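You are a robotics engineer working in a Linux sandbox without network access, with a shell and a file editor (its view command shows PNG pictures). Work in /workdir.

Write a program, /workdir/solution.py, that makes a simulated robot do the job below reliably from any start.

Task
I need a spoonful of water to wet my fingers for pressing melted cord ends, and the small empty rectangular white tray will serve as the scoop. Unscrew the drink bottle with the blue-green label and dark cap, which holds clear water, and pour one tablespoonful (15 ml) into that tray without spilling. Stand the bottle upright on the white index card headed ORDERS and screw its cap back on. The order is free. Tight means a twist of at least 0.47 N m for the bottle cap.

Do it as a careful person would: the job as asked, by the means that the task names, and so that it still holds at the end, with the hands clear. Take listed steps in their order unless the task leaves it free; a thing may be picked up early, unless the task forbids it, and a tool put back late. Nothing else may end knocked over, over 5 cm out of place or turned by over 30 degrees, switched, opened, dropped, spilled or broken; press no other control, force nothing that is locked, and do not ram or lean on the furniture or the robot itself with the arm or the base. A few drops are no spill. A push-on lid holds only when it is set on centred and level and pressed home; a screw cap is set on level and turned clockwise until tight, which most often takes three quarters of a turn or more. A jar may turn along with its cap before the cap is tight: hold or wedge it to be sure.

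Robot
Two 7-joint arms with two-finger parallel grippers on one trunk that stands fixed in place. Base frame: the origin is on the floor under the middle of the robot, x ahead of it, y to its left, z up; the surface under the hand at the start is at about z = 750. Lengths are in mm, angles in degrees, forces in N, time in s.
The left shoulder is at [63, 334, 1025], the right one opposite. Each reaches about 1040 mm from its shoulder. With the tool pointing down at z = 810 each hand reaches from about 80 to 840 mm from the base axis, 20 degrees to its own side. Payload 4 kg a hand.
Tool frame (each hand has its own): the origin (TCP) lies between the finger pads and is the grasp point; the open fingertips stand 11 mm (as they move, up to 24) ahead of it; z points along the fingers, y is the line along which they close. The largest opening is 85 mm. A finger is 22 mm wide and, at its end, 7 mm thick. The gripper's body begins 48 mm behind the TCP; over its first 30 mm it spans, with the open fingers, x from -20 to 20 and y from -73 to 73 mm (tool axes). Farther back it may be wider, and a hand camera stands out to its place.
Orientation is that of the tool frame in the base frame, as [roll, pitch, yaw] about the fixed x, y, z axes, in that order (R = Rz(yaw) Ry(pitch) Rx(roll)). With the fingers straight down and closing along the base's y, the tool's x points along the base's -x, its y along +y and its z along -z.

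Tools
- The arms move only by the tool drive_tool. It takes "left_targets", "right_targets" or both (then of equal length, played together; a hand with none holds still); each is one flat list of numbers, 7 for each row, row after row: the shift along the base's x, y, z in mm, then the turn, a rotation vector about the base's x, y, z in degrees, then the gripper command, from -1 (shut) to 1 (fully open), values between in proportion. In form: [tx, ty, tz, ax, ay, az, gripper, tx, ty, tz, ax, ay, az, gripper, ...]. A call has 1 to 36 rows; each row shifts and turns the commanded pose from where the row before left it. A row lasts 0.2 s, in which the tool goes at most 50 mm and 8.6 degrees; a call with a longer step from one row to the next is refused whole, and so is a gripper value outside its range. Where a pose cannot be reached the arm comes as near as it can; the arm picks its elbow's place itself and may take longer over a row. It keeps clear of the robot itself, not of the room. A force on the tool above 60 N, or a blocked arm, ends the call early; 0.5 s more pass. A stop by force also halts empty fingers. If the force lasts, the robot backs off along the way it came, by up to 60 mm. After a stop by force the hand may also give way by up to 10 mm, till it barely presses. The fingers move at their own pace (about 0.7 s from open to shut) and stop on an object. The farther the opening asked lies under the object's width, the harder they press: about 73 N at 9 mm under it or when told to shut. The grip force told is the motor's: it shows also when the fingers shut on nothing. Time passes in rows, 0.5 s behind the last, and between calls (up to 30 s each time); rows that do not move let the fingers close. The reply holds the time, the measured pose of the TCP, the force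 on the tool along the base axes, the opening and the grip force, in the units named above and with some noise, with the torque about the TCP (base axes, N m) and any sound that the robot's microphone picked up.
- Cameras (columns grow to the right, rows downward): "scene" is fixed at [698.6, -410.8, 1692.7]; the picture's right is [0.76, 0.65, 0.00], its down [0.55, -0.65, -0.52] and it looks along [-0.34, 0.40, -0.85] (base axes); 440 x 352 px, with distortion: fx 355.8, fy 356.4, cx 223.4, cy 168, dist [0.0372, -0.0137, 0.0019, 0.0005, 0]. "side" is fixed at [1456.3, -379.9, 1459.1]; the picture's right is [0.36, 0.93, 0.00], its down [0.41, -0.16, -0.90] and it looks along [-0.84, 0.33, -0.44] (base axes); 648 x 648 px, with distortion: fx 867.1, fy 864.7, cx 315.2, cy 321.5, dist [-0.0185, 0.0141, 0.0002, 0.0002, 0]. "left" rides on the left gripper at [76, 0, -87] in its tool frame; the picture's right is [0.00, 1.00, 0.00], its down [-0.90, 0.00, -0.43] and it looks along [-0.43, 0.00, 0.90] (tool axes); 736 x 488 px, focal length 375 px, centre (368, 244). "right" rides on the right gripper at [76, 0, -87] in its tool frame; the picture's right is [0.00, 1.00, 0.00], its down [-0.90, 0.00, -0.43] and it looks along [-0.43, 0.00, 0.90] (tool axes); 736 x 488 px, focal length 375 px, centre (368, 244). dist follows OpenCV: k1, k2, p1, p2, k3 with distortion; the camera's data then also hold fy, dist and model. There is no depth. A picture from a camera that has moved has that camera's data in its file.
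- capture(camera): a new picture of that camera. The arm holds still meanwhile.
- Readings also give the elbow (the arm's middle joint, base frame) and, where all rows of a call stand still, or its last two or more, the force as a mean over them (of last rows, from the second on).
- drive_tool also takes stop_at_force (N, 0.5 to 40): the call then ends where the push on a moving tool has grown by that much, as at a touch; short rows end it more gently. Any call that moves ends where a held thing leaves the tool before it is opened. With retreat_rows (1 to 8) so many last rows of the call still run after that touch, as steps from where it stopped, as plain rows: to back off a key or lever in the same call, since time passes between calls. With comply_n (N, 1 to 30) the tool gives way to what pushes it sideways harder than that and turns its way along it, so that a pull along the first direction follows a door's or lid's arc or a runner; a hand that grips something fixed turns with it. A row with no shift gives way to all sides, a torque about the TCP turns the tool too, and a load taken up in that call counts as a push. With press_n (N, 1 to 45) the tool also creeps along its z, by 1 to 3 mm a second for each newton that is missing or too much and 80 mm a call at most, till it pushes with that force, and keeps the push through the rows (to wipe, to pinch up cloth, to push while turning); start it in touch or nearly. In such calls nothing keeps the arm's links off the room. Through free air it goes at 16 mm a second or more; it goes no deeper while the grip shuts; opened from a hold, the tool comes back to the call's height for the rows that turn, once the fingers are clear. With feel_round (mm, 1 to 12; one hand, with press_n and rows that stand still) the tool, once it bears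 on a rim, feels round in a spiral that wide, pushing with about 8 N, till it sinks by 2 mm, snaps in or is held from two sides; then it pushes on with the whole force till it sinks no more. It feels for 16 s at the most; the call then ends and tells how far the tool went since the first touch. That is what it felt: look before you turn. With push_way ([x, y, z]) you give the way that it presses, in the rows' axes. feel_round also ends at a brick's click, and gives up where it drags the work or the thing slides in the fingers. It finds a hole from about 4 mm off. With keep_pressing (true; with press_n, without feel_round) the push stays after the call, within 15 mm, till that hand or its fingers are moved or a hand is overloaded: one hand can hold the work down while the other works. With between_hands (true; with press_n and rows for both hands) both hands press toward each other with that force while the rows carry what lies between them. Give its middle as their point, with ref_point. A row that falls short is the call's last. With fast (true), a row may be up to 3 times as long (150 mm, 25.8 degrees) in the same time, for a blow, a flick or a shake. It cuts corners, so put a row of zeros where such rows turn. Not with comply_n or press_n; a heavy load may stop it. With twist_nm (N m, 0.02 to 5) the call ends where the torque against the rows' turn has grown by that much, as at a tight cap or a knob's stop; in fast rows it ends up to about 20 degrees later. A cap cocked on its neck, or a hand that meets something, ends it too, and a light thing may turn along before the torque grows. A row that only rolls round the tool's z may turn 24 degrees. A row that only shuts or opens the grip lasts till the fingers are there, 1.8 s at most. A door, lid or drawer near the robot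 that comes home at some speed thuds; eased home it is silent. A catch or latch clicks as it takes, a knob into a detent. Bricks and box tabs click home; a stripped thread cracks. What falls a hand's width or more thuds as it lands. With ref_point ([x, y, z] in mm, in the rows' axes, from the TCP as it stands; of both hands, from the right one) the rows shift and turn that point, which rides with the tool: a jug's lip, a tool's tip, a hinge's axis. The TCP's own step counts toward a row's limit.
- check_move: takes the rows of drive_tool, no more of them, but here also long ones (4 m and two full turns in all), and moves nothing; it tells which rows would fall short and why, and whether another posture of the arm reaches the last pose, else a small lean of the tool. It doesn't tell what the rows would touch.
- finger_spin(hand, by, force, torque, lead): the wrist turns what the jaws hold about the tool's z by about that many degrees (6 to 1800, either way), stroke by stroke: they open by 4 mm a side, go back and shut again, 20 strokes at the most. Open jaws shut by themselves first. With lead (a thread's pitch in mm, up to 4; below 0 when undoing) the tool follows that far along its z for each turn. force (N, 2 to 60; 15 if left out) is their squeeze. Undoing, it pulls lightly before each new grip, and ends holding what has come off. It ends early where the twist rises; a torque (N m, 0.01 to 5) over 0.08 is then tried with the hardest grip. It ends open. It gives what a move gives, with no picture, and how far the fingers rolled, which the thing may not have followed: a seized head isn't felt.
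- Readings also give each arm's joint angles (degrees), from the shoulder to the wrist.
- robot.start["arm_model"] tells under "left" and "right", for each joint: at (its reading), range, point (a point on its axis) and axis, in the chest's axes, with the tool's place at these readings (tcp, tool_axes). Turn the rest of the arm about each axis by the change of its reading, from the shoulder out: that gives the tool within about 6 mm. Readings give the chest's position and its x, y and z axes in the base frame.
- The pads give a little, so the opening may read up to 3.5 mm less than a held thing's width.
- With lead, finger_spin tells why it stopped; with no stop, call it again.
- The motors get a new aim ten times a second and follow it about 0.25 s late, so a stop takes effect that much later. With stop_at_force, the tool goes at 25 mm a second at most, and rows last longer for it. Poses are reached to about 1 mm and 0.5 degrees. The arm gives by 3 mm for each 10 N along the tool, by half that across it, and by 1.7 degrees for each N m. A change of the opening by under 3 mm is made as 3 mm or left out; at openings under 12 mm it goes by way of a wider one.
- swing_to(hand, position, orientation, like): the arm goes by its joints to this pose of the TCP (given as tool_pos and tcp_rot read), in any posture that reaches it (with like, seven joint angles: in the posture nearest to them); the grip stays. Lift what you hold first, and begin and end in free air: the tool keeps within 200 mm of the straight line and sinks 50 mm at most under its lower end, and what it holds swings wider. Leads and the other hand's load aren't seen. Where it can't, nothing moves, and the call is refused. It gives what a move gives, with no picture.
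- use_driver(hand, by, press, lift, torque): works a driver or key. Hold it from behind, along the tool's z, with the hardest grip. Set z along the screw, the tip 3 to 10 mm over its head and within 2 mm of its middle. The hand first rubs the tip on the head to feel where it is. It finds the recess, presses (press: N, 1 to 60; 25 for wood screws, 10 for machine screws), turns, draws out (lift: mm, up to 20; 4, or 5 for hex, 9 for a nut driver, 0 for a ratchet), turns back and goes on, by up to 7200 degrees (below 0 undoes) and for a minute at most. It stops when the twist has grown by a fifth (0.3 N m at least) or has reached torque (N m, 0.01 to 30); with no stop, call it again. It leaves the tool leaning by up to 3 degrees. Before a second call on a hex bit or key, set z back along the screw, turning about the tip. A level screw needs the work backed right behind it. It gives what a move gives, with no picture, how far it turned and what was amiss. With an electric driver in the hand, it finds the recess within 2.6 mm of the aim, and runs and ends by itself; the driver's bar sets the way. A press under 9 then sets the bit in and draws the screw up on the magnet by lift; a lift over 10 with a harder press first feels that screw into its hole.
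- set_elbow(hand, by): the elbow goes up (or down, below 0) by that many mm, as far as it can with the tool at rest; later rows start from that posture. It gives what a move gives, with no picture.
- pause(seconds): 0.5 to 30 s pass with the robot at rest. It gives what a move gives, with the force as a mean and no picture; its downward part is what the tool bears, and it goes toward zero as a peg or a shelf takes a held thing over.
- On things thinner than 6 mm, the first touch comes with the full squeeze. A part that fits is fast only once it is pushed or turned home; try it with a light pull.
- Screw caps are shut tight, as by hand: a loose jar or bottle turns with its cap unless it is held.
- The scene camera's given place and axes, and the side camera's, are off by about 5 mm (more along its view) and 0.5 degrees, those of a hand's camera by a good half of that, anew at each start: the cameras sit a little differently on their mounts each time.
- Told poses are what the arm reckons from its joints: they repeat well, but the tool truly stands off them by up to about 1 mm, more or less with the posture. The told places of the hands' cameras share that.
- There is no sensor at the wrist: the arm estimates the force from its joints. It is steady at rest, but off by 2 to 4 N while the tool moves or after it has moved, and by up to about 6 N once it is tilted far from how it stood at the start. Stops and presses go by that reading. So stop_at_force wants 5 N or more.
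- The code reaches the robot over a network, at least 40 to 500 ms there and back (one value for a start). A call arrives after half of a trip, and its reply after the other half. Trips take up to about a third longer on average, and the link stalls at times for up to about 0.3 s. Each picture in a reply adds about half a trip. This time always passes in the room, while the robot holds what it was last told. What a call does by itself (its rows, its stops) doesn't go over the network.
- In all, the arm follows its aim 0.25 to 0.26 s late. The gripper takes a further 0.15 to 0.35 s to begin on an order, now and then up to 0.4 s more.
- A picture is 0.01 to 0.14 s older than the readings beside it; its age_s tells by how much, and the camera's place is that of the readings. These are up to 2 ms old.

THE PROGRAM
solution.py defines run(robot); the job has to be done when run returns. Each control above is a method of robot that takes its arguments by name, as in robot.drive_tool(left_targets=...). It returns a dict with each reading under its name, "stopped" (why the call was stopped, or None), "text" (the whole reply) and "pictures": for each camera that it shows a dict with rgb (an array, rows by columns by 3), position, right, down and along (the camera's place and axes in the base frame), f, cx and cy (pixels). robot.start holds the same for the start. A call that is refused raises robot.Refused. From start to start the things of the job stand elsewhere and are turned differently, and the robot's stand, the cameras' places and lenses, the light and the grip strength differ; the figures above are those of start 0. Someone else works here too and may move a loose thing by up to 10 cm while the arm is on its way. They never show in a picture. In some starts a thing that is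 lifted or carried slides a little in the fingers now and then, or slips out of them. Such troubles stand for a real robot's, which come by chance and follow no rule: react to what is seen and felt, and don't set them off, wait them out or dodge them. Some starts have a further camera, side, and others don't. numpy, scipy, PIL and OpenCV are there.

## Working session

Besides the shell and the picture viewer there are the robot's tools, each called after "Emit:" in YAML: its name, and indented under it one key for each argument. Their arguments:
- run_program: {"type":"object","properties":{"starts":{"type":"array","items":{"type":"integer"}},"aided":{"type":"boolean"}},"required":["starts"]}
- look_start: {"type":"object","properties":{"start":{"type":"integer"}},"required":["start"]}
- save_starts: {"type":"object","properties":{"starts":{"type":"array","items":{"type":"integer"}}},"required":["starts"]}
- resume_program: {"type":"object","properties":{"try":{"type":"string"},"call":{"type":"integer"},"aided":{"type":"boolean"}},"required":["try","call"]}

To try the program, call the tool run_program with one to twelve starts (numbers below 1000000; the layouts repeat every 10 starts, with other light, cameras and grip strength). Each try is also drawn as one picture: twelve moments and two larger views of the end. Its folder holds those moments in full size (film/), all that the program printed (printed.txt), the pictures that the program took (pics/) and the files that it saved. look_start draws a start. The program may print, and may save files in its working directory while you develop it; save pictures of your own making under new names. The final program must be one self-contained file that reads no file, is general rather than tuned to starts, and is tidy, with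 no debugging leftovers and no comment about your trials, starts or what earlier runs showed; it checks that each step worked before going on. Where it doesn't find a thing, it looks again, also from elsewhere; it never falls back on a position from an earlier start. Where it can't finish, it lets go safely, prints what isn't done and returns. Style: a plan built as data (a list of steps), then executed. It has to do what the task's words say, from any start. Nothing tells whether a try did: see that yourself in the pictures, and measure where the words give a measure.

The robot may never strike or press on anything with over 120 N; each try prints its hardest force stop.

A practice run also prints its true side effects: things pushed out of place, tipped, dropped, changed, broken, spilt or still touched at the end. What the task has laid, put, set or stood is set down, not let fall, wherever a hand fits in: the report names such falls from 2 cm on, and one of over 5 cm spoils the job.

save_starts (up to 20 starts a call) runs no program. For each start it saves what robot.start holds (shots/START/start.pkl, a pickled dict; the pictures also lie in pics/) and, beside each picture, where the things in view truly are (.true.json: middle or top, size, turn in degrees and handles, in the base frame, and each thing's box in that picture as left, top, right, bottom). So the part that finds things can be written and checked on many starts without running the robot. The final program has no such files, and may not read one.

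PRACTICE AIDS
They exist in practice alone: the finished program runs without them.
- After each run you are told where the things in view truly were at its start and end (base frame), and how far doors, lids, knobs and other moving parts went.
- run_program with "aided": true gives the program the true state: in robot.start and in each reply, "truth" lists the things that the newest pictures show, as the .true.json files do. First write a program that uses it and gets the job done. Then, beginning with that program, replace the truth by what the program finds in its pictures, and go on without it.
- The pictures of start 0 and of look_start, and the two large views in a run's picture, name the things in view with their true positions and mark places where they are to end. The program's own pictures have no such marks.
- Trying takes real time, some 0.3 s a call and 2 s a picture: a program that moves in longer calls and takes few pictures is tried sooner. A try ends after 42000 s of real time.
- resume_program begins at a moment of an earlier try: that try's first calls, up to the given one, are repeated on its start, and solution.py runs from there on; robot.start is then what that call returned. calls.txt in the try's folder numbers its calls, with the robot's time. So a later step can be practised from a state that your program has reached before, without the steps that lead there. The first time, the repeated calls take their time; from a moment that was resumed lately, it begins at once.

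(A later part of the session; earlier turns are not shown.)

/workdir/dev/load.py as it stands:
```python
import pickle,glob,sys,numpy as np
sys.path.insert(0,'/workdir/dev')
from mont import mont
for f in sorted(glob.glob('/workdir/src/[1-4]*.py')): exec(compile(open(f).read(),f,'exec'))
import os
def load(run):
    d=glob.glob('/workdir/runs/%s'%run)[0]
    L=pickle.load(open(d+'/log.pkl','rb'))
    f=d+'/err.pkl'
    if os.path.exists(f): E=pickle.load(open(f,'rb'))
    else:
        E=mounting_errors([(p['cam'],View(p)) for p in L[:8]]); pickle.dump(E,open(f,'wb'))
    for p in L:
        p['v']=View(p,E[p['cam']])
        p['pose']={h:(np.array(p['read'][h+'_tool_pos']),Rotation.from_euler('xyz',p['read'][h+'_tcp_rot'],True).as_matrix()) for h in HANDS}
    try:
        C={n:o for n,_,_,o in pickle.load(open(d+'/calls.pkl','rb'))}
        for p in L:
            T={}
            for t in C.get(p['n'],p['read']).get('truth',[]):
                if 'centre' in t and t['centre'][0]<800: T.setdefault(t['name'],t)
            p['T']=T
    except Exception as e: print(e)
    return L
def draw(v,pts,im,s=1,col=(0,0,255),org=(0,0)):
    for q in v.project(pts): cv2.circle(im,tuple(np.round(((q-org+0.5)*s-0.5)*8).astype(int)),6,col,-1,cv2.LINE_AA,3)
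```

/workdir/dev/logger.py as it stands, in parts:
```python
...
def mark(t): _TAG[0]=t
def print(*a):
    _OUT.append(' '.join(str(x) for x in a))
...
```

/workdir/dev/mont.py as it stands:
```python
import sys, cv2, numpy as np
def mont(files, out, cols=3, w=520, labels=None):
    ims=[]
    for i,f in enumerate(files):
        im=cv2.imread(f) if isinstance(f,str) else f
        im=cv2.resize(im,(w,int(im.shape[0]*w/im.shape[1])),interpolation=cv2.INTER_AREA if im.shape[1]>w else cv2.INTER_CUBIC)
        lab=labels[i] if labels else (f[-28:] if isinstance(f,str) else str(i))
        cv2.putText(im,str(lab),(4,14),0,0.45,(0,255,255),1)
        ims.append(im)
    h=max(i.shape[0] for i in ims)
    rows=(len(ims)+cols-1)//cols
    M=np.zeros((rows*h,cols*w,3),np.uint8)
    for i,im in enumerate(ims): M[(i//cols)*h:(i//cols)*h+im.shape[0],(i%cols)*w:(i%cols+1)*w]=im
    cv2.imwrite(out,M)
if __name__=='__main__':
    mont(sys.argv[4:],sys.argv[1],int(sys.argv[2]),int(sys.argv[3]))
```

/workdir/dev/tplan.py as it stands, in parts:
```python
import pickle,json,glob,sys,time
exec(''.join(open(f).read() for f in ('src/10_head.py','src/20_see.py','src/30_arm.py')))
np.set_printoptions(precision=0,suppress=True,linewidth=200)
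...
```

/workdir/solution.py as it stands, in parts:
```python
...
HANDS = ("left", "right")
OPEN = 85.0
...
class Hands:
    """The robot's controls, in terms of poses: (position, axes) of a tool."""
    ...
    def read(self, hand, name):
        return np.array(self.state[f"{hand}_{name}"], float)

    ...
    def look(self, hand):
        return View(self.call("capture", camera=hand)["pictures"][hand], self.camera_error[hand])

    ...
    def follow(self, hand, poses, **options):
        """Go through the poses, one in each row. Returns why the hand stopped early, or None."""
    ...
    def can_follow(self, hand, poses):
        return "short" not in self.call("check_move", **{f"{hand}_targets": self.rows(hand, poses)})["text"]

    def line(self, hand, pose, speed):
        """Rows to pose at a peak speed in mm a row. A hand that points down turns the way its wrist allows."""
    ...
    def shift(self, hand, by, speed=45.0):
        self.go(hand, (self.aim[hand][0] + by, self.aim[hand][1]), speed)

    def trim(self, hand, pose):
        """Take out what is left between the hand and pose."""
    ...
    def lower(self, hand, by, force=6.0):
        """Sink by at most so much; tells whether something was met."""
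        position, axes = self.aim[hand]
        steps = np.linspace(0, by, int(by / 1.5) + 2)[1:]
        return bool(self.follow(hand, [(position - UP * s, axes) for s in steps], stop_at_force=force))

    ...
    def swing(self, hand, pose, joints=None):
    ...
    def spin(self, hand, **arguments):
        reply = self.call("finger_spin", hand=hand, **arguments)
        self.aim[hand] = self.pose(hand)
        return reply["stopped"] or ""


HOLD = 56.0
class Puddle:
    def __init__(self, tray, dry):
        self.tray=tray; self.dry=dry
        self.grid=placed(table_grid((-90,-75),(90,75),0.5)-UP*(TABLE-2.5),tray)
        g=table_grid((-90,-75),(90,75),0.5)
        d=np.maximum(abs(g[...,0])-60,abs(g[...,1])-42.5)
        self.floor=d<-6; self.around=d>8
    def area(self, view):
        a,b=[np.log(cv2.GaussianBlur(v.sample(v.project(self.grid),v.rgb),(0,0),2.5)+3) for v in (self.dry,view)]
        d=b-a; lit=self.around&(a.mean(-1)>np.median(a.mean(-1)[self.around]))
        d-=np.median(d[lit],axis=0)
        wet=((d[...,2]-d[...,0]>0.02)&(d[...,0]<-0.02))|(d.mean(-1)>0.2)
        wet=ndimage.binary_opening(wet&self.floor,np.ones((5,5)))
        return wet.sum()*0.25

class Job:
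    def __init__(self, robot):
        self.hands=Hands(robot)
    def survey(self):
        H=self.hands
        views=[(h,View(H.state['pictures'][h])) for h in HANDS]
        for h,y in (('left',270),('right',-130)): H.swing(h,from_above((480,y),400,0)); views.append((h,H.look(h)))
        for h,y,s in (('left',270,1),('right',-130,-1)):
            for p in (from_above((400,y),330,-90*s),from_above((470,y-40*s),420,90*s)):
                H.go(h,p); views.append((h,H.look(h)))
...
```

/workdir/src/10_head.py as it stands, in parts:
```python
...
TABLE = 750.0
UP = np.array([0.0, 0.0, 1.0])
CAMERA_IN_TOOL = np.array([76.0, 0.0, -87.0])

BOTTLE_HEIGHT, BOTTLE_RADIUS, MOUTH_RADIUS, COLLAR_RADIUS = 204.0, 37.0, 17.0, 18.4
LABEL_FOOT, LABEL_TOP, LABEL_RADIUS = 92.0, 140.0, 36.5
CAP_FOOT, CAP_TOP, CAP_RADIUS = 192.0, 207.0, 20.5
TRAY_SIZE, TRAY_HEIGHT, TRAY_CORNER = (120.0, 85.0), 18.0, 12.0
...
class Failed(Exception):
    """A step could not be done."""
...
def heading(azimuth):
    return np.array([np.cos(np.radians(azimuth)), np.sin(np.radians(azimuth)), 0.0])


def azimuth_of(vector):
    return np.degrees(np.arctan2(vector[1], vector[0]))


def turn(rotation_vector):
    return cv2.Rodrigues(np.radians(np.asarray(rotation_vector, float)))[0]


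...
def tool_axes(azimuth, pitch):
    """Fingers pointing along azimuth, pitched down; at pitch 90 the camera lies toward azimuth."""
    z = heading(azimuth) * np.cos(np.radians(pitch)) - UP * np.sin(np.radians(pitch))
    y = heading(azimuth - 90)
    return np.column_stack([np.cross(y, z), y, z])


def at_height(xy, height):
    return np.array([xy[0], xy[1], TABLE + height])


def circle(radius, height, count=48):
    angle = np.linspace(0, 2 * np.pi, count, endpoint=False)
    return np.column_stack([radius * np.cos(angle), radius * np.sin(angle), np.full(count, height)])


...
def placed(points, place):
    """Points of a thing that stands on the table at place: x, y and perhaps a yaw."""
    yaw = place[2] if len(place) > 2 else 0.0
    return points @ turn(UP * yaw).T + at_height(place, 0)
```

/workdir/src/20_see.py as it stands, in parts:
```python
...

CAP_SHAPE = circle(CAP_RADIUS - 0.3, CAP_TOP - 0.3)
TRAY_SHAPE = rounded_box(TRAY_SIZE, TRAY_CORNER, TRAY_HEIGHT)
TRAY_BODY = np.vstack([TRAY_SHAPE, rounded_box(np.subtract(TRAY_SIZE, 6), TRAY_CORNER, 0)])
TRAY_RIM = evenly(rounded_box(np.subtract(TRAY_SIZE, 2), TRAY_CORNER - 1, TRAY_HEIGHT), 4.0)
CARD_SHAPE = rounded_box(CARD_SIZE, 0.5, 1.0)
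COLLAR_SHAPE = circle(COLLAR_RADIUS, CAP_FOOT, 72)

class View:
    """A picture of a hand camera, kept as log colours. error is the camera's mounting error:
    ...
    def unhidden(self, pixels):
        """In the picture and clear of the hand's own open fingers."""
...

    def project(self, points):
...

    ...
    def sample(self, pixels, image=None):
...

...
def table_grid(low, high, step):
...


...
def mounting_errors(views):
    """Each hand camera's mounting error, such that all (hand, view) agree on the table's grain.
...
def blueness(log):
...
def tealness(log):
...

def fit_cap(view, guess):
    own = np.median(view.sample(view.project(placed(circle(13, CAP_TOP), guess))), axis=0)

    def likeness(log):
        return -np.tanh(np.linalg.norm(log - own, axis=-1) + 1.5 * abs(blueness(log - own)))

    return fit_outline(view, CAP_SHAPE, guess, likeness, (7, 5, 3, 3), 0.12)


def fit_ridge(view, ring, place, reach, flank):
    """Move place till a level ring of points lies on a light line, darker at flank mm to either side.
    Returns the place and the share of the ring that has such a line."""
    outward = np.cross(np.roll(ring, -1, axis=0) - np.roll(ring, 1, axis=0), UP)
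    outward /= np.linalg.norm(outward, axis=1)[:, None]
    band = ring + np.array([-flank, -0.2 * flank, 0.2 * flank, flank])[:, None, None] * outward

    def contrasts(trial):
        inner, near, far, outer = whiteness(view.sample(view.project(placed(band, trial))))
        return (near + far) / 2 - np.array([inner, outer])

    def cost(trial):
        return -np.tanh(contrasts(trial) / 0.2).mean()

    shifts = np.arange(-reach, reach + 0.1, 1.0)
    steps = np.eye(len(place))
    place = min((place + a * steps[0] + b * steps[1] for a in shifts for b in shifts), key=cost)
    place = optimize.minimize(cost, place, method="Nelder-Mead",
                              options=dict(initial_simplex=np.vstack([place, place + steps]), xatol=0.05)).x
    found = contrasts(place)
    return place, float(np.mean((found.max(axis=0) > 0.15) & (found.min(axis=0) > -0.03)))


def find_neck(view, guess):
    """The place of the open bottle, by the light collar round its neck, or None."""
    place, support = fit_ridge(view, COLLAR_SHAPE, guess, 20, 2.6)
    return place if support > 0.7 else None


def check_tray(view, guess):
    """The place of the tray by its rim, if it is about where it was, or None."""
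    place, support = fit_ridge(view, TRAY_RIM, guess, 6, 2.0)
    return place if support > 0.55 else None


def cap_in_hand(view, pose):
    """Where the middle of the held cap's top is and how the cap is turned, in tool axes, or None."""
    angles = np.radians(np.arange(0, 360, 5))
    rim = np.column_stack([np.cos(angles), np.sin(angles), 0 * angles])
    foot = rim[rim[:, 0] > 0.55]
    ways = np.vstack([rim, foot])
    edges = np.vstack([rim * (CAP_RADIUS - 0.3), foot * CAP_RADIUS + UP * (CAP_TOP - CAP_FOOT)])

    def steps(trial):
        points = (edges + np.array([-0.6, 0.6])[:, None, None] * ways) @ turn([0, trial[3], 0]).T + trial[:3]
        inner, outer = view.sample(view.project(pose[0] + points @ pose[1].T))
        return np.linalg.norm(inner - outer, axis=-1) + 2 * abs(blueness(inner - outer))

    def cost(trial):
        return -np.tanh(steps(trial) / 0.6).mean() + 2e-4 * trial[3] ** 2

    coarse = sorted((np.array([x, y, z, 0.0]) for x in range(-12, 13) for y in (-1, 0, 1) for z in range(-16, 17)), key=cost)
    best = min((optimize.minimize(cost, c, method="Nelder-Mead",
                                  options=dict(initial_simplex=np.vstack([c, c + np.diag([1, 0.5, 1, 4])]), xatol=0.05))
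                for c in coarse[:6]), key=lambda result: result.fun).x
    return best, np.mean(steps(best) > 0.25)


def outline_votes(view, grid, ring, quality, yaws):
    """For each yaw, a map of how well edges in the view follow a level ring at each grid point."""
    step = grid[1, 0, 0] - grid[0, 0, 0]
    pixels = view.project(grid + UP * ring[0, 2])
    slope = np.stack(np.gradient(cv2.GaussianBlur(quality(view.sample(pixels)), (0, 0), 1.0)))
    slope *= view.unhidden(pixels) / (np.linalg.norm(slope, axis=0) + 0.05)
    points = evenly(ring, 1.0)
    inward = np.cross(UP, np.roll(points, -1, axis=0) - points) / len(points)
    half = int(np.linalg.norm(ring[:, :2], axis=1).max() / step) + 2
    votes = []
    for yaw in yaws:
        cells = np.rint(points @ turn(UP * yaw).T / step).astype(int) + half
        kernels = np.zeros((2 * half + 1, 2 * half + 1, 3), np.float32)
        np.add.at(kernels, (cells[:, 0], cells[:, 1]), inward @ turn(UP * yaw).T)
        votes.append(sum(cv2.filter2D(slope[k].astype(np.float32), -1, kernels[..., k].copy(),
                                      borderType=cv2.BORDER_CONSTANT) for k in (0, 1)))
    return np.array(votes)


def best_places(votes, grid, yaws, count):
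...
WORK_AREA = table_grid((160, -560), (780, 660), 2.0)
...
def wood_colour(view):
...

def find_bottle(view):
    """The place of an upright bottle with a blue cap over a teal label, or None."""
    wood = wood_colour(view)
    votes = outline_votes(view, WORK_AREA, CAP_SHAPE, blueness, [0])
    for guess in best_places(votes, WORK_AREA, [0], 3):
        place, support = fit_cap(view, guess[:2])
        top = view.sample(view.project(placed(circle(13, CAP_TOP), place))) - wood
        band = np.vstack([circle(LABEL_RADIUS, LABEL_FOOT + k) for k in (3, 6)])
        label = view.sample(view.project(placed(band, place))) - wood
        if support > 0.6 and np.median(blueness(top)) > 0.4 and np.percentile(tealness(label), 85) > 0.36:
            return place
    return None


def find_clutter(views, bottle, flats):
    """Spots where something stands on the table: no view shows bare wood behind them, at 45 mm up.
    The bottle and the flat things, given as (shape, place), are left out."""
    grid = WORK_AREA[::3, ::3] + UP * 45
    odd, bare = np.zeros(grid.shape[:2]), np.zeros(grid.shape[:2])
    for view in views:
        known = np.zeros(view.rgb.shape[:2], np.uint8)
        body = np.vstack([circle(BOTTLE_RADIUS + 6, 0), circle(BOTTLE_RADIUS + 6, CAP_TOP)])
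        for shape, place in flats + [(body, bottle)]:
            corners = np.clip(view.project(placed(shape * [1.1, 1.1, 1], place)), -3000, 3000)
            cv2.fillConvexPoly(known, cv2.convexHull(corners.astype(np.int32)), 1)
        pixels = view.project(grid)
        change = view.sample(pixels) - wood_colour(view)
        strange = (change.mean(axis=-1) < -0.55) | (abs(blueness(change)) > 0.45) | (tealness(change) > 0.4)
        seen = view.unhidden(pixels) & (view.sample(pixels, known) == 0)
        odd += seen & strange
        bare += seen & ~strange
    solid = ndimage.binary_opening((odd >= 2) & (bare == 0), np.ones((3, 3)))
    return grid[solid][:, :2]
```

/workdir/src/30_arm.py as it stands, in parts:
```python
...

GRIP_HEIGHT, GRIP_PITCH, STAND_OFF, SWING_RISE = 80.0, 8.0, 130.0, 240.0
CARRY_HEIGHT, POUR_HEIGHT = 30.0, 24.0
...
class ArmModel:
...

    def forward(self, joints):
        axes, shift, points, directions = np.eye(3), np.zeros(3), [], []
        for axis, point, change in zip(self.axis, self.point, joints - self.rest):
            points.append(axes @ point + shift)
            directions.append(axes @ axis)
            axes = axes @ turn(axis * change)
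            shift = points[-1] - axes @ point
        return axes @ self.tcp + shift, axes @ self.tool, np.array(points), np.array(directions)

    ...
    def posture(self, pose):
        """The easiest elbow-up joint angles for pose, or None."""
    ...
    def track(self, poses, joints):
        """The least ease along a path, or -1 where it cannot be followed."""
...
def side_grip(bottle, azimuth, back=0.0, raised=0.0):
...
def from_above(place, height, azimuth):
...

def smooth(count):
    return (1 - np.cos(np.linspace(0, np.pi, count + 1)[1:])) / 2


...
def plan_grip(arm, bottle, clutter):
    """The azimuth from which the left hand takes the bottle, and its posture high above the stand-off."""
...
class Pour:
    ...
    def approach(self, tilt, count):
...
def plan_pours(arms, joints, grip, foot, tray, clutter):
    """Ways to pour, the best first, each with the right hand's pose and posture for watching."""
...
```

View /workdir/tmp/m.png

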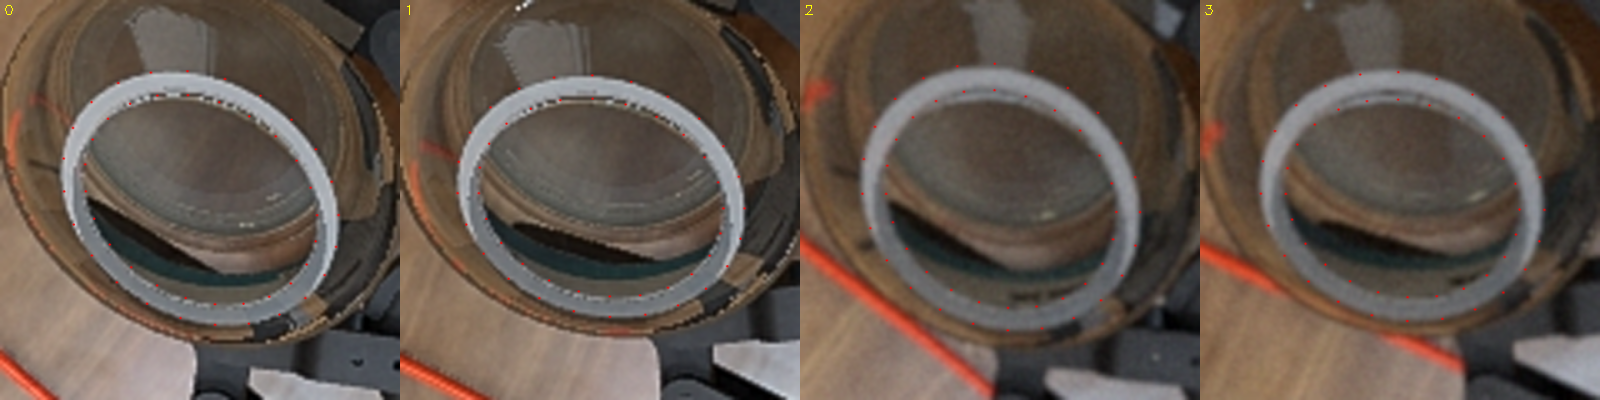

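```bash
cd /workdir
python3 - <<'E'
s=open('src/20_see.py').read()
a=s.index('def find_neck'); b=s.index('def check_tray')
s=s[:a]+'''def find_neck(view, guess, grip_azimuth, grip_width):
    """The place of the open bottle, by the light collar that the grip squeezes oval, or None."""
    oval = COLLAR_SHAPE * [1, grip_width / (2 * BOTTLE_RADIUS - 1), 1] @ turn(UP * grip_azimuth).T
    place, support = fit_ridge(view, oval, guess, 20, 2.8)
    return place if support > 0.6 else None


'''+s[b:]
s=s.replace('circle(COLLAR_RADIUS, CAP_FOOT, 72)','circle(COLLAR_RADIUS, CAP_FOOT - 1, 72)')
s=s.replace('''    return best, np.mean(steps(best) > 0.25)
''','''    return (best[:3], best[3]) if np.mean(steps(best) > 0.25) > 0.8 else None
''').replace('''"""Where the middle of the held cap's top is and how the cap is turned, in tool axes, or None."""''','''"""The middle of the held cap's top in tool axes and its lean about the tool's y, or None."""''')
a=s.index('def find_bottle'); b=s.index('def find_clutter')
s=s[:a]+'''def find_bottle(view, near=None):
    """The place of the upright bottle with a blue cap, or None. It is known by the teal label under
    the cap, or else by being near where it was last seen."""
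    wood = wood_colour(view)
    votes = outline_votes(view, WORK_AREA, CAP_SHAPE, blueness, [0])
    for guess in best_places(votes, WORK_AREA, [0], 3):
        place, support = fit_cap(view, guess[:2])
        top = view.sample(view.project(placed(circle(13, CAP_TOP), place))) - wood
        band = np.vstack([circle(LABEL_RADIUS, LABEL_FOOT + k) for k in (3, 6)])
        label = view.sample(view.project(placed(band, place))) - wood
        known = np.percentile(tealness(label), 85) > 0.36 if near is None else np.linalg.norm(place - near) < 160
        if support > 0.6 and np.median(blueness(top)) > 0.3 and known:
            return place
    return None


'''+s[b:]
s+='''class Puddle:
    """Measures the water in the tray against a picture of the dry tray from the same place."""

    STEP = 0.5

    def __init__(self, tray, dry):
        grid = table_grid((-90, -75), (90, 75), self.STEP)
        outside = np.maximum(abs(grid[..., 0]) - TRAY_SIZE[0] / 2, abs(grid[..., 1]) - TRAY_SIZE[1] / 2)
        self.floor, self.around = outside < -6, outside > 8
        self.points = placed(grid - UP * (TABLE - 2.5), tray)
        self.dry = self.flat(dry)

    def flat(self, view):
        return np.log(cv2.GaussianBlur(view.sample(view.project(self.points), view.rgb), (0, 0), 2.5) + 3)

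    def area(self, view):
        change = self.flat(view) - self.dry
        light = self.dry.mean(axis=-1)
        change -= np.median(change[self.around & (light > np.median(light[self.around]))], axis=0)
        wet = ((blueness(change) > 0.02) & (change[..., 0] < -0.02)) | (change.mean(axis=-1) > 0.2)
        return ndimage.binary_opening(wet & self.floor, np.ones((5, 5))).sum() * self.STEP ** 2


'''
open('src/20_see.py','w').write(s)
h=open('src/10_head.py').read().replace('204.0, 37.0, 17.0, 18.4','204.0, 37.0, 17.0, 19.4')
open('src/10_head.py','w').write(h)
s=open('src/30_arm.py').read()
s=s.replace('80.0, 8.0, 130.0, 240.0','80.0, 8.0, 160.0, 240.0')
s=s.replace('''    def forward(self, joints):''','''    def facing(self, place):
        return azimuth_of(place[:2] - self.point[0, :2])

    def stretch(self, place):
        return np.linalg.norm(place[:2] - self.point[0, :2])

    def forward(self, joints):''')
s=s.replace('''def smooth(count):''','''def looking_at(place, level, distance, azimuth):
    """A pose whose camera sees what is at that level from that far above, clear of the fingers."""
    axes = tool_axes(azimuth, 70)
    return at_height(place, level + distance) - 0.17 * distance * heading(azimuth) - axes @ CAMERA_IN_TOOL, axes


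def smooth(count):''')
open('src/30_arm.py','w').write(s)
E
cat > src/50_job.py <<'E'
# ---------------------------------------------------------------- the job

HOLD_OPENINGS = (59.5, 58.5, 58.0)
CAP_GRIP_HEIGHT, CAP_CLEAR_OPENING, CAP_CARRY_OPENING = 211.0, 62.0, 35.0
THREAD_LEAD, TIGHT_TORQUE = 3.0, 0.7
TRAVEL_HEIGHT, FULL_STRETCH = 300.0, 645.0
PARKED = {"left": from_above((420, 430), 380, 0), "right": from_above((420, -400), 380, 0)}

SPOONFUL, PUDDLE_PER_ML = 15.0, 333.0
FIRST_TILT, TILT_STEP, BACK_OFF, LAST_TILT, DWELL = 85.0, 0.6, 2.5, 100.0, 3


class Job:
    """The steps of the job, and what is known of the things on the table."""

    def __init__(self, robot):
        self.hands = Hands(robot)
        self.bottle = self.tray = self.card = self.clutter = None
        self.azimuth = self.grip = self.pour = None
        self.tilt = 0.0

    # -- looking

    def survey(self):
        hands = self.hands
        views = [(hand, View(hands.state["pictures"][hand])) for hand in HANDS]
        for hand, y in (("left", 270), ("right", -130)):
            hands.swing(hand, from_above((480, y), 400, 0))
            views.append((hand, hands.look(hand)))
        for hand, y, side in (("left", 270, 1), ("right", -130, -1)):
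            for pose in (from_above((400, y), 330, -90 * side), from_above((470, y - 40 * side), 420, 90 * side)):
                hands.go(hand, pose)
                views.append((hand, hands.look(hand)))
        hands.camera_error = mounting_errors(views)
        views = [view for _, view in views]
        self.bottle, self.tray, self.card = (self.agreed(name, find, views[2:]) for name, find in
                                             (("bottle", find_bottle), ("tray", find_tray), ("card", find_card)))
        self.clutter = find_clutter(views, self.bottle, [(TRAY_BODY, self.tray), (CARD_SHAPE, self.card)])

    def agreed(self, name, find, views):
        """The place on which the views agree best; where none shows the thing, the hands search the table."""
        found = [place for place in map(find, views) if place is not None]
        if found:
            return min(found, key=lambda place: sum(np.linalg.norm(place[:2] - other[:2]) for other in found))
        for hand, other, side in (("left", "right", 1), ("right", "left", -1)):
            self.park(other)
            for spot in ((420, 330 * side), (520, 130 * side), (400, 0)):
                self.hands.go(hand, looking_at(spot, 0, 480, self.hands.arms[hand].facing(np.array(spot))))
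                place = find(self.hands.look(hand))
                if place is not None:
                    return place
        raise Failed(f"the {name} is nowhere to be seen")

    def locate(self, hand, name, find, last, level=0.0):
        """Look for a thing where it last was, then from higher up and from the sides."""
        facing = self.hands.arms[hand].facing(last)
        for height, back, aside in ((410, 0, 0), (490, 40, 0), (450, 0, 110), (450, 0, -110), (450, 130, 0)):
            spot = at_height(last, 0) - back * heading(facing) + aside * heading(facing + 90)
            pose = looking_at(spot, level, height - level, facing)
            if self.hands.follow(hand, self.hands.line(hand, pose, 45.0) + [pose]) is None:
                place = find(self.hands.look(hand))
                if place is not None:
                    return place
        raise Failed(f"the {name} is no longer to be seen")

    def locate_bottle(self, hand):
        self.bottle = self.locate(hand, "bottle", lambda view: find_bottle(view, self.bottle), self.bottle, CAP_TOP)

    def bottle_is_still_there(self, hand):
        place = find_bottle(self.hands.look(hand), self.bottle)
        if place is None or np.linalg.norm(place - self.bottle) > 8:
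            return False
        self.bottle = place
        return True

    def rise(self, hand):
        position, axes = self.hands.aim[hand]
        if position[2] < TABLE + TRAVEL_HEIGHT - 15:
            self.hands.go(hand, (at_height(position, TRAVEL_HEIGHT), axes), 30)

    def park(self, hand):
        self.rise(hand)
        self.hands.go(hand, PARKED[hand])

    # -- holding the bottle

    def take_bottle(self):
        hands = self.hands
        self.park("left")
        for _ in range(4):
            self.locate_bottle("right")
            self.azimuth, joints = plan_grip(hands.arms["left"], self.bottle, self.clutter)
            hands.swing("left", side_grip(self.bottle, self.azimuth, STAND_OFF, SWING_RISE), joints)
            if self.close_in() and self.squeeze(HOLD_OPENINGS[0]) and self.bottle_is_still_there("right"):
                return
            self.back_out()
        raise Failed("the left hand got no hold of the bottle")

    def close_in(self):
        for back, speed in ((STAND_OFF, 30), (100, 25), (55, 25), (0, 12)):
            if not self.bottle_is_still_there("right"):
                return False
            self.hands.go("left", side_grip(self.bottle, self.azimuth, back), speed)
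            if back <= 55:
                self.hands.trim("left", side_grip(self.bottle, self.azimuth, back))
        return self.bottle_is_still_there("right")

    def squeeze(self, opening):
        self.hands.grip("left", 70)
        self.hands.grip("left", opening)
        self.grip = self.hands.pose("left")
        return self.holds_bottle()

    def holds_bottle(self):
        return self.hands.read("left", "gripper_force") > 8 and self.hands.read("left", "width") > self.hands.opening["left"] + 1

    def back_out(self):
        hands = self.hands
        hands.grip("left", OPEN)
        position, axes = hands.aim["left"]
        behind = (at_height(self.bottle, 0) - position) @ heading(self.azimuth)
        hands.shift("left", -heading(self.azimuth) * max(STAND_OFF - behind, 0), 20)
        hands.go("left", (at_height(hands.aim["left"][0], GRIP_HEIGHT + SWING_RISE), axes))
        self.grip = None

    def set_down(self, grip):
        """Lower the held bottle onto the table, let it settle upright and hold it again."""
        hands = self.hands
        hands.go("left", (grip[0] + 14 * UP, grip[1]), 10)
        hands.lower("left", 28)
        hands.grip("left", OPEN)
        hands.go("left", grip, 10)
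        if not self.squeeze(HOLD_OPENINGS[0]):
            raise Failed("the bottle is no longer in the left hand")

    def bring_within_reach(self):
        """Move the bottle, if need be, to a free spot where either hand can reach its cap from above."""
        hands = self.hands
        if all(arm.stretch(self.bottle) < FULL_STRETCH for arm in hands.arms.values()):
            return
        spots = [spot for spot in table_grid((380, -120), (560, 130), 10).reshape(-1, 3)[:, :2]
                 if all(arm.stretch(spot) < FULL_STRETCH - 25 for arm in hands.arms.values())]
        self.tray = self.locate("right", "tray", find_tray, self.tray)
        things = np.vstack([placed(TRAY_RIM, self.tray)[:, :2], self.tray[:2], self.clutter])
        spot = min(spots, key=lambda spot: np.linalg.norm(spot - self.bottle)
                   - 10 * min(np.linalg.norm(things - spot, axis=1).min(), BOTTLE_RADIUS + 35))
        grip = self.grip[0] + np.append(spot - self.bottle, 0), self.grip[1]
        hands.shift("left", CARRY_HEIGHT * UP, 10)
        hands.go("left", (grip[0] + CARRY_HEIGHT * UP, grip[1]), 20)
        self.set_down(grip)
        self.bottle = spot
        self.locate_bottle("right")

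    # -- the cap

    def reach_for_cap(self, hand):
        """Put the open fingers round the cap; tells whether the bottle stayed where it was."""
        hands = self.hands
        facing = hands.arms[hand].facing(self.bottle)
        hands.go(hand, from_above(self.bottle, CAP_TOP + 42, facing), 30, CAP_CLEAR_OPENING)
        if not self.bottle_is_still_there(hand):
            return False
        hands.go(hand, from_above(self.bottle, CAP_GRIP_HEIGHT, facing), 10)
        hands.trim(hand, from_above(self.bottle, CAP_GRIP_HEIGHT, facing))
        return True

    def holds_cap(self, hand):
        return abs(self.hands.read(hand, "width") - 2 * CAP_RADIUS) < 4 and self.hands.read(hand, "gripper_force") > 8

    def unscrew(self):
        hands = self.hands
        for opening in HOLD_OPENINGS:
            if opening != hands.opening["left"]:
                self.squeeze(opening)
            if self.reach_for_cap("right"):
                outcome = hands.spin("right", by=-720, force=30, torque=2.0, lead=-THREAD_LEAD)
                if "come off" in outcome and self.holds_cap("right"):
                    hands.opening["right"] = 0.0
                    return hands.shift("right", 30 * UP, 8)
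                hands.grip("right", CAP_CLEAR_OPENING)
            self.rise("right")
            self.locate_bottle("right")
        raise Failed("the cap did not come off")

    def set_cap_on(self):
        """Set the cap level on the neck and feel for its seat; tells whether it went down over the neck."""
        hands = self.hands
        facing = hands.arms["right"].facing(self.bottle)
        grip = self.azimuth, hands.read("left", "width")
        self.bottle = self.locate("right", "bottle's neck", lambda view: find_neck(view, self.bottle, *grip),
                                  self.bottle, CAP_TOP)
        held = cap_in_hand(hands.look("right"), hands.pose("right"))
        if held is None or not self.holds_cap("right"):
            raise Failed("the cap is no longer in the right hand")
        top, lean = held
        lean *= abs(lean) > 3
        foot = top + turn([0, lean, 0])[:, 2] * (CAP_TOP - CAP_FOOT)
        axes = tool_axes(facing, 90) @ turn([0, -lean, 0])
        over = at_height(self.bottle, BOTTLE_HEIGHT + 6) - axes @ foot, axes
        hands.go("right", (over[0] + 15 * UP, axes), 25)
        hands.go("right", over, 8)
        hands.trim("right", over)
        hands.follow("right", [hands.aim["right"]] * 3, press_n=10, feel_round=5, push_way=[0, 0, -1])
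        position, axes = hands.pose("right")
        foot = position + axes @ foot
        if foot[2] > TABLE + BOTTLE_HEIGHT - 4.5:
            self.rise("right")
            return False
        self.bottle = foot[:2]
        return True

    def screw_on(self):
        hands = self.hands
        self.rise("right")
        if not any(self.set_cap_on() for _ in range(3)):
            raise Failed("the cap would not go over the neck")
        hands.grip("right", CAP_CLEAR_OPENING)
        for opening in HOLD_OPENINGS:
            if opening != hands.opening["left"]:
                self.squeeze(opening)
            self.rise("right")
            self.locate_bottle("right")
            if self.reach_for_cap("right"):
                outcome = hands.spin("right", by=900, force=30, torque=TIGHT_TORQUE, lead=THREAD_LEAD)
                hands.grip("right", CAP_CLEAR_OPENING)
                if "rose to the torque" in outcome:
                    return
        raise Failed("the cap did not get tight")

    # -- pouring

    def watch_tray(self):
        """Choose a way to pour and put the right hand's camera over the tray."""
        hands = self.hands
        for _ in range(3):
            self.rise("right")
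            self.tray = self.locate("right", "tray", find_tray, self.tray)
            ways = plan_pours(hands.arms, hands.read("left", "joint angles"), self.grip,
                              at_height(self.bottle, 0), self.tray, self.clutter)
            for pour, watch, _ in ways[:6]:
                self.rise("right")
                path = hands.line("right", (at_height(watch[0], TRAVEL_HEIGHT), watch[1]), 45.0)
                if hands.follow("right", path) or hands.follow("right", hands.line("right", watch, 35.0) + [watch]):
                    continue
                if check_tray(hands.look("right"), self.tray) is None:
                    break
                if hands.can_follow("left", [pour.pose(0, 0)] + pour.approach(95, 12)):
                    return pour
        raise Failed("no way was found to tip the bottle over the tray")

    def tip(self, tilts):
        stopped = self.hands.follow("left", [self.pour.pose(tilt) for tilt in tilts])
        self.tilt = tilts[-1]
        if stopped or not self.holds_bottle():
            raise Failed(f"the bottle did not follow the left hand ({stopped})")

    def sip(self, peak, dwell):
        rest = self.tilt
        self.tip([*(rest + (peak - rest) * smooth(4)), *[peak] * dwell, *(peak + (rest - peak) * smooth(4)), rest, rest])

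    def pour_spoonful(self):
        hands = self.hands
        for _ in range(3):
            self.pour = self.watch_tray()
            hands.go("left", self.pour.pose(0, 0), 10)
            self.tilt = FIRST_TILT - BACK_OFF
            if hands.follow("left", self.pour.approach(self.tilt, 35) + [self.pour.pose(self.tilt)]):
                raise Failed("the left hand did not get to the tray")
            view = hands.look("right")
            tray = check_tray(view, self.tray)
            if tray is not None:
                return self.dose(tray, view)
            self.stand_bottle()
        raise Failed("the tray did not stay in its place")

    def dose(self, tray, view):
        puddle, peak, poured = Puddle(tray, view), FIRST_TILT, 0.0
        while peak < LAST_TILT:
            self.sip(peak, DWELL)
            view = self.hands.look("right")
            gain = puddle.area(view) / PUDDLE_PER_ML - poured
            poured += gain
            if poured > SPOONFUL - 1:
                return
            if poured < 0.4:
                peak += TILT_STEP
                self.tip([self.tilt + TILT_STEP] * 2)
                puddle = Puddle(tray, self.hands.look("right"))
            elif gain < 2:
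                peak += TILT_STEP / 2
        raise Failed(f"only about {poured:.0f} ml came out")

    def stand_bottle(self):
        if self.pour is not None:
            pour, self.pour = self.pour, None
            self.hands.follow("left", pour.approach(self.tilt, 30)[::-1] + [pour.pose(0, 0)])
            self.set_down(self.grip)

    # -- the card

    def carry_to_card(self):
        hands = self.hands
        self.park("right")
        self.back_out()
        hands.swing("left", looking_at(self.card, 0, 410, hands.arms["left"].facing(self.card)))
        for _ in range(4):
            self.card = self.locate("left", "card", find_card, self.card)
            self.locate_bottle("left")
            if self.reach_for_cap("left"):
                hands.grip("left", CAP_CARRY_OPENING)
                self.carry()
                hands.grip("left", CAP_CLEAR_OPENING)
                self.rise("left")
                self.locate_bottle("left")
                if np.linalg.norm(self.bottle - self.card[:2]) < 12:
                    return
            self.rise("left")
        raise Failed("the bottle does not stand on the card")

    def carry(self):
        hands = self.hands
        way = np.linspace(self.bottle, self.card[:2], 40)
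        lift = 38 if np.linalg.norm(way - self.tray[:2], axis=1).min() < 125 else 18
        hands.shift("left", lift * UP, 10)
        facing = hands.arms["left"].facing(self.card)
        hands.go("left", from_above(self.card, CAP_GRIP_HEIGHT + lift, facing), 25)
        hands.look("left")
        hands.lower("left", lift + 14)
        self.bottle = self.card[:2]

    def clear_hands(self):
        for hand in HANDS:
            self.park(hand)


# Each step: its name, what it does, and the step without which it cannot be done.
PLAN = [
    ("find the bottle, the tray and the card", Job.survey, None),
    ("take hold of the bottle", Job.take_bottle, Job.survey),
    ("bring the cap within reach", Job.bring_within_reach, Job.take_bottle),
    ("unscrew the cap", Job.unscrew, Job.bring_within_reach),
    ("pour a tablespoonful into the tray", Job.pour_spoonful, Job.unscrew),
    ("stand the bottle up again", Job.stand_bottle, Job.unscrew),
    ("screw the cap on tight", Job.screw_on, Job.stand_bottle),
    ("stand the bottle on the card", Job.carry_to_card, Job.screw_on),
    ("clear the hands", Job.clear_hands, Job.carry_to_card),
]


def run(robot):
    job, done = Job(robot), {None}
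    for name, step, needed in PLAN:
        try:
            if needed not in done:
                raise Failed("an earlier step failed")
            step(job)
            done.add(step)
        except (Failed, robot.Refused) as reason:
            print(f"Not done: {name}: {reason}")
E
cat > dev/cal.py <<'E'

def _dump(self):
    H=self.hands; mark('final')
    t=self.locate('right','tray',find_tray,self.tray); opts=[]
    for k in range(4):
        az=t[2]+90*k; d=(60 if k%2==0 else 42.5)-1
        for flip in (90,-90):
            P=(at_height(t,30)-d*heading(az),tool_axes(az+flip,90)); q=H.arms['right'].posture(P)
            if q is None: continue
            path=[(P[0]+UP*(25+110*s)+60*s*heading(az)*0,turn(np.cross(UP,heading(az))*105*s)@P[1]) for s in smooth(24)]
            opts.append((H.arms['right'].track(path[::3],q)-0.1*abs(q[6]),P,path,q))
    _,P,path,q=max(opts,key=lambda o:o[0])
    H.opening['right']=30; H.swing('right',(P[0]+UP*200,P[1]),q); H.go('right',P,20); H.grip('right',0); H.shift('right',UP*25,8)
    print('dump',H.follow('right',path+[path[-1]]*12)); mark('dumped'); H.look('right')
PLAN.append(('dump',_dump,Job.unscrew))
_dose=Job.dose
def _dose2(self,tray,view):
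    global DWELL,PUDDLE_PER_ML
    rng=np.random.default_rng(int(abs(self.hands.robot.start['left_tool_pos'][0])*10))
    DWELL=int(rng.choice([2,4])); PUDDLE_PER_ML=float(rng.choice([220,300,380,450])); print('DWELL',DWELL,'perml',PUDDLE_PER_ML)
    _dose(self,tray,view)
Job.dose=_dose2
_sip=Job.sip
def _sip2(self,peak,dwell):
    _sip(self,peak,dwell); mark('sip %.2f'%peak); self.hands.look('left'); print('sip t %.0f peak %.2f rest %.2f'%(self.hands.state['t'],peak,self.tilt))
Job.sip=_sip2
_area=Puddle.area
def _area2(self,view):
    a=_area(self,view); _OUT[-1]+=' area %.0f'%a; return a
Puddle.area=_area2
_close=Job.close_in
def _close2(self):
    go=self.hands.go
    def go2(hand,pose,*a,**k):
        go(hand,pose,*a,**k); mark('level0'); self.hands.look('left'); mark('close')
    self.hands.go=go2
    try: return _close(self)
    finally: self.hands.go=go
Job.close_in=_close2
_back=Job.back_out
def _back2(self):
    H=self.hands; H.grip('left',OPEN)
    for b in (0,55,100,160): H.go('left',side_grip(self.bottle,self.azimuth,b),20); mark('level1'); H.look('left')
    _back(self)
Job.back_out=_back2
E
cat >> dev/logger.py <<'E'
def _tagged(name,f):
    def g(self,*a,**k):
        mark(name); r=f(self,*a,**k); H=self.hands
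        if name in _TRACE: print('%s t=%.0f -> %s | bottle %s L %.1f/%.0f R %.1f/%.0f'%(name,H.state['t'],r if isinstance(r,(bool,np.bool_)) else '',None if self.bottle is None else np.round(self.bottle,1),H.read('left','width'),H.read('left','gripper_force'),H.read('right','width'),H.read('right','gripper_force')))
        return r
    return g
_TRACE=['close_in','squeeze','set_cap_on','reach_for_cap','watch_tray','carry']
for _n in _TRACE: setattr(Job,_n,_tagged(_n,getattr(Job,_n)))
_TRACE+=[s.__name__ for _,s,_ in PLAN]
_W={s:_tagged(s.__name__,s) for _,s,_ in PLAN}; _W[None]=None
PLAN[:]=[(n,_W[s],_W[d]) for n,s,d in PLAN]
_spin=Hands.spin
def _spin2(self,hand,**k):
    r=_spin(self,hand,**k); t=self.state['text']; print('spin',k['by'],r,'|',' '.join(t[t.find('fingers rolled'):].split()[2:5]),'z',self.pose(hand)[0][2]-TABLE); return r
Hands.spin=_spin2
E
cat > dev/build.sh <<'E'
#!/bin/bash
cd /workdir; cat src/[1-5]*.py "$@" > solution.py; python3 -c "import runpy; runpy.run_path('solution.py')"
E
chmod +x dev/build.sh; dev/build.sh dev/cal.py dev/logger.py; python3 - <<'E'
exec(open('/workdir/dev/load.py').read())
for r in ('007_start31','007_start38'):
    for p in load(r):
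        if p['tag'].startswith('mouth'):
            b=np.array(p['T']['sports drink bottle']['centre'][:2]); az=azimuth_of(p['pose']['left'][1][:,2]); w=p['read']['left_width']
            oval = COLLAR_SHAPE * [1, w / 73, 1] @ turn(UP * az).T
            q,s=fit_ridge(p['v'],oval,b+[7,-9],20,2.8); print((q-b).round(1),s,fit_ridge(p['v'],oval,b+[37,-19],20,2.8)[1])
L=load('007_start36'); print([ (p['n'],find_bottle(p['v'],np.array([497,131]))) for p in L[8:]])
E
```

```text
[ 0.8 -1.6] 1.0 0.3194444444444444
[ 0.7 -1.3] 1.0 0.2777777777777778
[-0.  -0.1] 1.0 0.19444444444444445
[0.3 0.1] 1.0 0.16666666666666666
[(19, None)]
```

```bash
cd /workdir && python3 - <<'E'
exec(open('/workdir/dev/load.py').read())
L=load('007_start36'); v=L[8]['v']; print(L[8]['T']['bottle cap'])
wood=wood_colour(v)
votes = outline_votes(v, WORK_AREA, CAP_SHAPE, blueness, [0])
for guess in best_places(votes, WORK_AREA, [0], 3):
    place, support = fit_cap(v, guess[:2]); top=v.sample(v.project(placed(circle(13, CAP_TOP), place))) - wood
    print(guess,place.round(1),support,np.median(blueness(top)),np.median(top,axis=0))
cv2.imwrite('tmp/m.png',L[8]['rgb'][:,:,::-1])
E
```

```text
{'name': 'bottle cap', 'centre': [496.0, 129.0, 950.0], 'size': [41.0, 41.0, 15.0], 'yaw': 72.0, 'tilt': 0, 'foot_top_z': [942.0, 957.0]}
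[498. 128.   0.] [497.3 127.4] 0.5208333333333334 1.0657306 [-0.9335246  -0.30109763  0.17514658]
[440. 146.   0.] [436.9 148.5] 0.2916666666666667 0.5602515 [0.44334364 0.68289566 1.0115063 ]
[428.  24.   0.] [422.7  25.2] 0.3854166666666667 0.28854513 [0.21623564 0.3414762  0.49087524]
```

View /workdir/tmp/m.png

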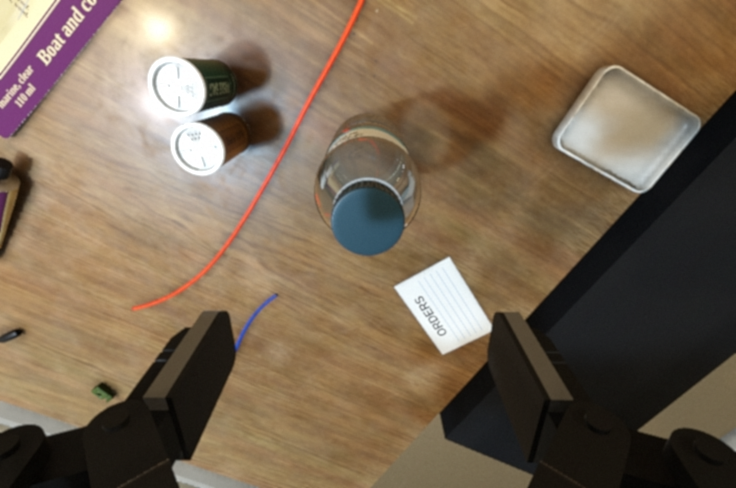

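```bash
cd /workdir && python3 - <<'E'
s=open('src/20_see.py').read()
a=s.index('def fit_cap('); b=s.index('def fit_ridge(')
s=s[:a]+'''def polish(cost, guess, steps):
    return optimize.minimize(cost, guess, method="Nelder-Mead",
                             options=dict(initial_simplex=np.vstack([guess, guess + np.diag(steps)]), xatol=0.05))


'''+s[b:]
s=s.replace('''    place = optimize.minimize(cost, place, method="Nelder-Mead",
                              options=dict(initial_simplex=np.vstack([place, place + steps]), xatol=0.05)).x
''','''    place = polish(cost, place, np.ones(len(place))).x
''')
a=s.index('def cap_in_hand('); b=s.index('def outline_votes(')
s=s[:a]+'''def cap_edges(view, top, axes):
    """The changes of colour across the rim of a cap's top and across the near side of its foot.
    The third of the axes points from the top to the foot."""
    rim = UNIT_CIRCLE @ axes.T
    sight = view.origin - top
    distance = np.linalg.norm(sight)
    near = rim[np.argsort(rim @ sight)[-20:]] if np.linalg.norm(sight @ axes[:, :2]) > 0.35 * distance else rim[:0]
    edges = top + np.vstack([rim * (CAP_RADIUS - 0.3), near * CAP_RADIUS + axes[:, 2] * (CAP_TOP - CAP_FOOT)])
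    across = np.vstack([rim, near]) * 1.6 * distance / view.focal
    inner, outer = view.sample(view.project(np.array([edges - across, edges + across])))
    return np.linalg.norm(inner - outer, axis=-1) + 2 * abs(blueness(inner - outer))


def fit_cap(view, guess):
    """The place of a cap that sits on the bottle, and the share of its edges that show."""
    def edges(place):
        return cap_edges(view, at_height(place, CAP_TOP), tool_axes(0, 90))

    def cost(place):
        return -np.tanh(edges(place) / 1.2).mean()

    place = polish(cost, min((guess + (x, y) for x in range(-4, 5) for y in range(-4, 5)), key=cost), [1, 1]).x
    return place, float(np.mean(edges(place) > 0.3))


def cap_in_hand(view, pose):
    """The middle of the held cap's top in tool axes and its lean about the tool's y, or None."""
    def edges(trial):
        return cap_edges(view, pose[0] + pose[1] @ trial[:3], pose[1] @ turn([0, trial[3], 0]))

    def cost(trial):
        return -np.tanh(edges(trial) / 0.6).mean() + 2e-4 * trial[3] ** 2

    trials = [np.array([x, y, z, 0.0]) for x in range(-12, 13) for y in (-1, 0, 1) for z in range(-16, 17)]
    best = min((polish(cost, trial, [1, 0.5, 1, 4]) for trial in sorted(trials, key=cost)[:6]),
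               key=lambda result: result.fun).x
    return (best[:3], best[3]) if np.mean(edges(best) > 0.25) > 0.8 else None


'''+s[b:]
s=s.replace('CAP_SHAPE = circle(','UNIT_CIRCLE = circle(1, 0, 72)\nCAP_SHAPE = circle(')
open('src/20_see.py','w').write(s)
E
cat > dev/tcap.py <<'E'
exec(open('/workdir/dev/load.py').read())
tp=[];fp=[]
for r in sys.argv[1:]:
  for d in sorted(glob.glob('/workdir/runs/'+r)):
    L=load(os.path.basename(d))
    for p in L[2:]:
        v=p['v']; c=p['T'].get('bottle cap') if 'T' in p else {t['name']:t for t in L[0]['read']['truth']}.get('bottle cap')
        if c is None or abs(c['centre'][2]-950)>2: continue
        c=np.array(c['centre'][:2]); px=v.project(placed(CAP_SHAPE,c))
        if v.origin[2]<TABLE+300: continue
        wood=wood_colour(v); got=False
        votes = outline_votes(v, WORK_AREA, CAP_SHAPE, blueness, [0])
        for guess in best_places(votes, WORK_AREA, [0], 3):
            place, s = fit_cap(v, guess[:2]); top=v.sample(v.project(placed(circle(13, CAP_TOP), place))) - wood
            e=np.linalg.norm(place-c); row=(d[-2:],p['n'],round(e,1),round(s,2),round(float(np.median(blueness(top))),2))
            if e<7: tp.append(row); got=True
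            elif e>25: fp.append(row)
        if not got and v.unhidden(px).all(): print('miss',d[-2:],p['n'])
print(len(tp),'err',np.percentile([t[2] for t in tp],[50,90,100]),'worst support',sorted(tp,key=lambda t:t[3])[:6],'blue',sorted(t[4] for t in tp)[:4])
print('false',sorted([f for f in fp if f[4]>0.3],key=lambda t:-t[3])[:8])
E
python3 dev/tcap.py '006*' '007*' 2>&1 | grep -v Errno | sed 's/np.float64//g'; python3 - <<'E'
exec(open('/workdir/dev/load.py').read())
for r in ('007_start31','007_start38'):
    for p in load(r):
        if p['cam']=='right' and 40<p['n']<82 and p['tag'] in('mouth','tray','mouth1'): print(p['n'],[np.round(x,1) for x in cap_in_hand(p['v'],p['pose']['right'])],end='; ')
    p=load(r)[14]; print('empty',cap_in_hand(p['v'],p['pose']['right']))
E
```

```text
39 err [1.2 1.8 2.3] worst support [('23', 6, (2.2), 0.68, 0.97), ('36', 6, (0.4), 0.87, 1.18), ('21', 8, (0.7), 1.0, 0.77), ('21', 9, (0.2), 1.0, 1.12), ('23', 2, (1.4), 1.0, 1.08), ('23', 9, (1.2), 1.0, 1.17)] blue [0.54, 0.72, 0.77, 0.77]
false [('22', 8, (401.9), 1.0, 0.74), ('22', 9, (402.0), 1.0, 1.19), ('36', 3, (53.2), 0.94, 0.47), ('21', 3, (124.2), 0.92, 0.53), ('24', 2, (222.4), 0.92, 0.46), ('22', 2, (478.9), 0.9, 0.51), ('27', 2, (96.1), 0.9, 0.54), ('21', 2, (120.3), 0.88, 0.52)]
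46 [array([ 0.4, -0.3,  4.4]), np.float64(0.3)]; 51 [array([ 1. , -0.7, -0.1]), np.float64(-1.3)]; 53 [array([ 2.1, -0.5, -0.1]), np.float64(-1.7)]; 78 [array([ 0.6,  0.1, -5.1]), np.float64(0.9)]; empty None
45 [array([-0.5, -0.3,  7.1]), np.float64(-0.9)]; 50 [array([-0.4, -1.7,  6.3]), np.float64(-1.8)]; 75 [array([-0.4, -0.3,  3.9]), np.float64(-0.4)]; empty None
```

```bash
cd /workdir && sed -i 's/round(float(np.median(blueness(top))),2))/round(float(np.median(blueness(top))),2),round(float(np.median(top[:,0])),2),round(float(np.mean(cap_edges(v,at_height(place,CAP_TOP),tool_axes(0,90))>0.7)),2))/; s/^print(.false.*/print("true red",sorted(t[5] for t in tp)[-5:],"strong",sorted(t[6] for t in tp)[:6]); print("false",sorted([f for f in fp if f[4]>0.3 and f[3]>0.65],key=lambda t:-t[6])[:12])/' dev/tcap.py && python3 dev/tcap.py '006*' '007*' 2>&1 | grep -v Errno | sed 's/np.float64//g' | tail -2
```

```text
true red [-0.44, -0.4, -0.15, -0.14, -0.02] strong [0.64, 0.82, 0.85, 0.85, 0.88, 0.89]
false [('22', 9, (402.0), 1.0, 1.19, -0.94, 1.0), ('22', 8, (401.9), 1.0, 0.74, -0.44, 0.97), ('24', 2, (222.4), 0.92, 0.46, 0.41, 0.76), ('21', 2, (120.3), 0.88, 0.52, 0.36, 0.71), ('26', 2, (74.9), 0.86, 0.52, 0.35, 0.7), ('27', 2, (96.1), 0.9, 0.54, 0.32, 0.66), ('22', 2, (478.9), 0.9, 0.51, 0.35, 0.63), ('24', 2, (54.2), 0.77, 0.73, -0.51, 0.63), ('36', 11, (51.5), 0.83, 0.36, -0.17, 0.63), ('36', 3, (53.2), 0.94, 0.47, -0.19, 0.56), ('21', 2, (159.9), 0.66, 0.82, -0.5, 0.55), ('21', 3, (124.2), 0.92, 0.53, 0.11, 0.52)]
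```

```bash
cd /workdir && python3 - <<'E'
s=open('src/20_see.py').read()
s=s.replace('float(np.mean(edges(place) > 0.3))','float(np.mean(edges(place) > 0.7))')
s=s.replace('''        top = view.sample(view.project(placed(circle(13, CAP_TOP), place))) - wood
''','''        top = np.median(view.sample(view.project(placed(circle(13, CAP_TOP), place))), axis=0) - wood
''').replace('if support > 0.6 and np.median(blueness(top)) > 0.3 and known:','if support > 0.72 and blueness(top) > 0.4 and top[0] < 0.2 and known:')
open('src/20_see.py','w').write(s)
E
dev/build.sh dev/cal.py dev/logger.py
```

```text
(no output)
```

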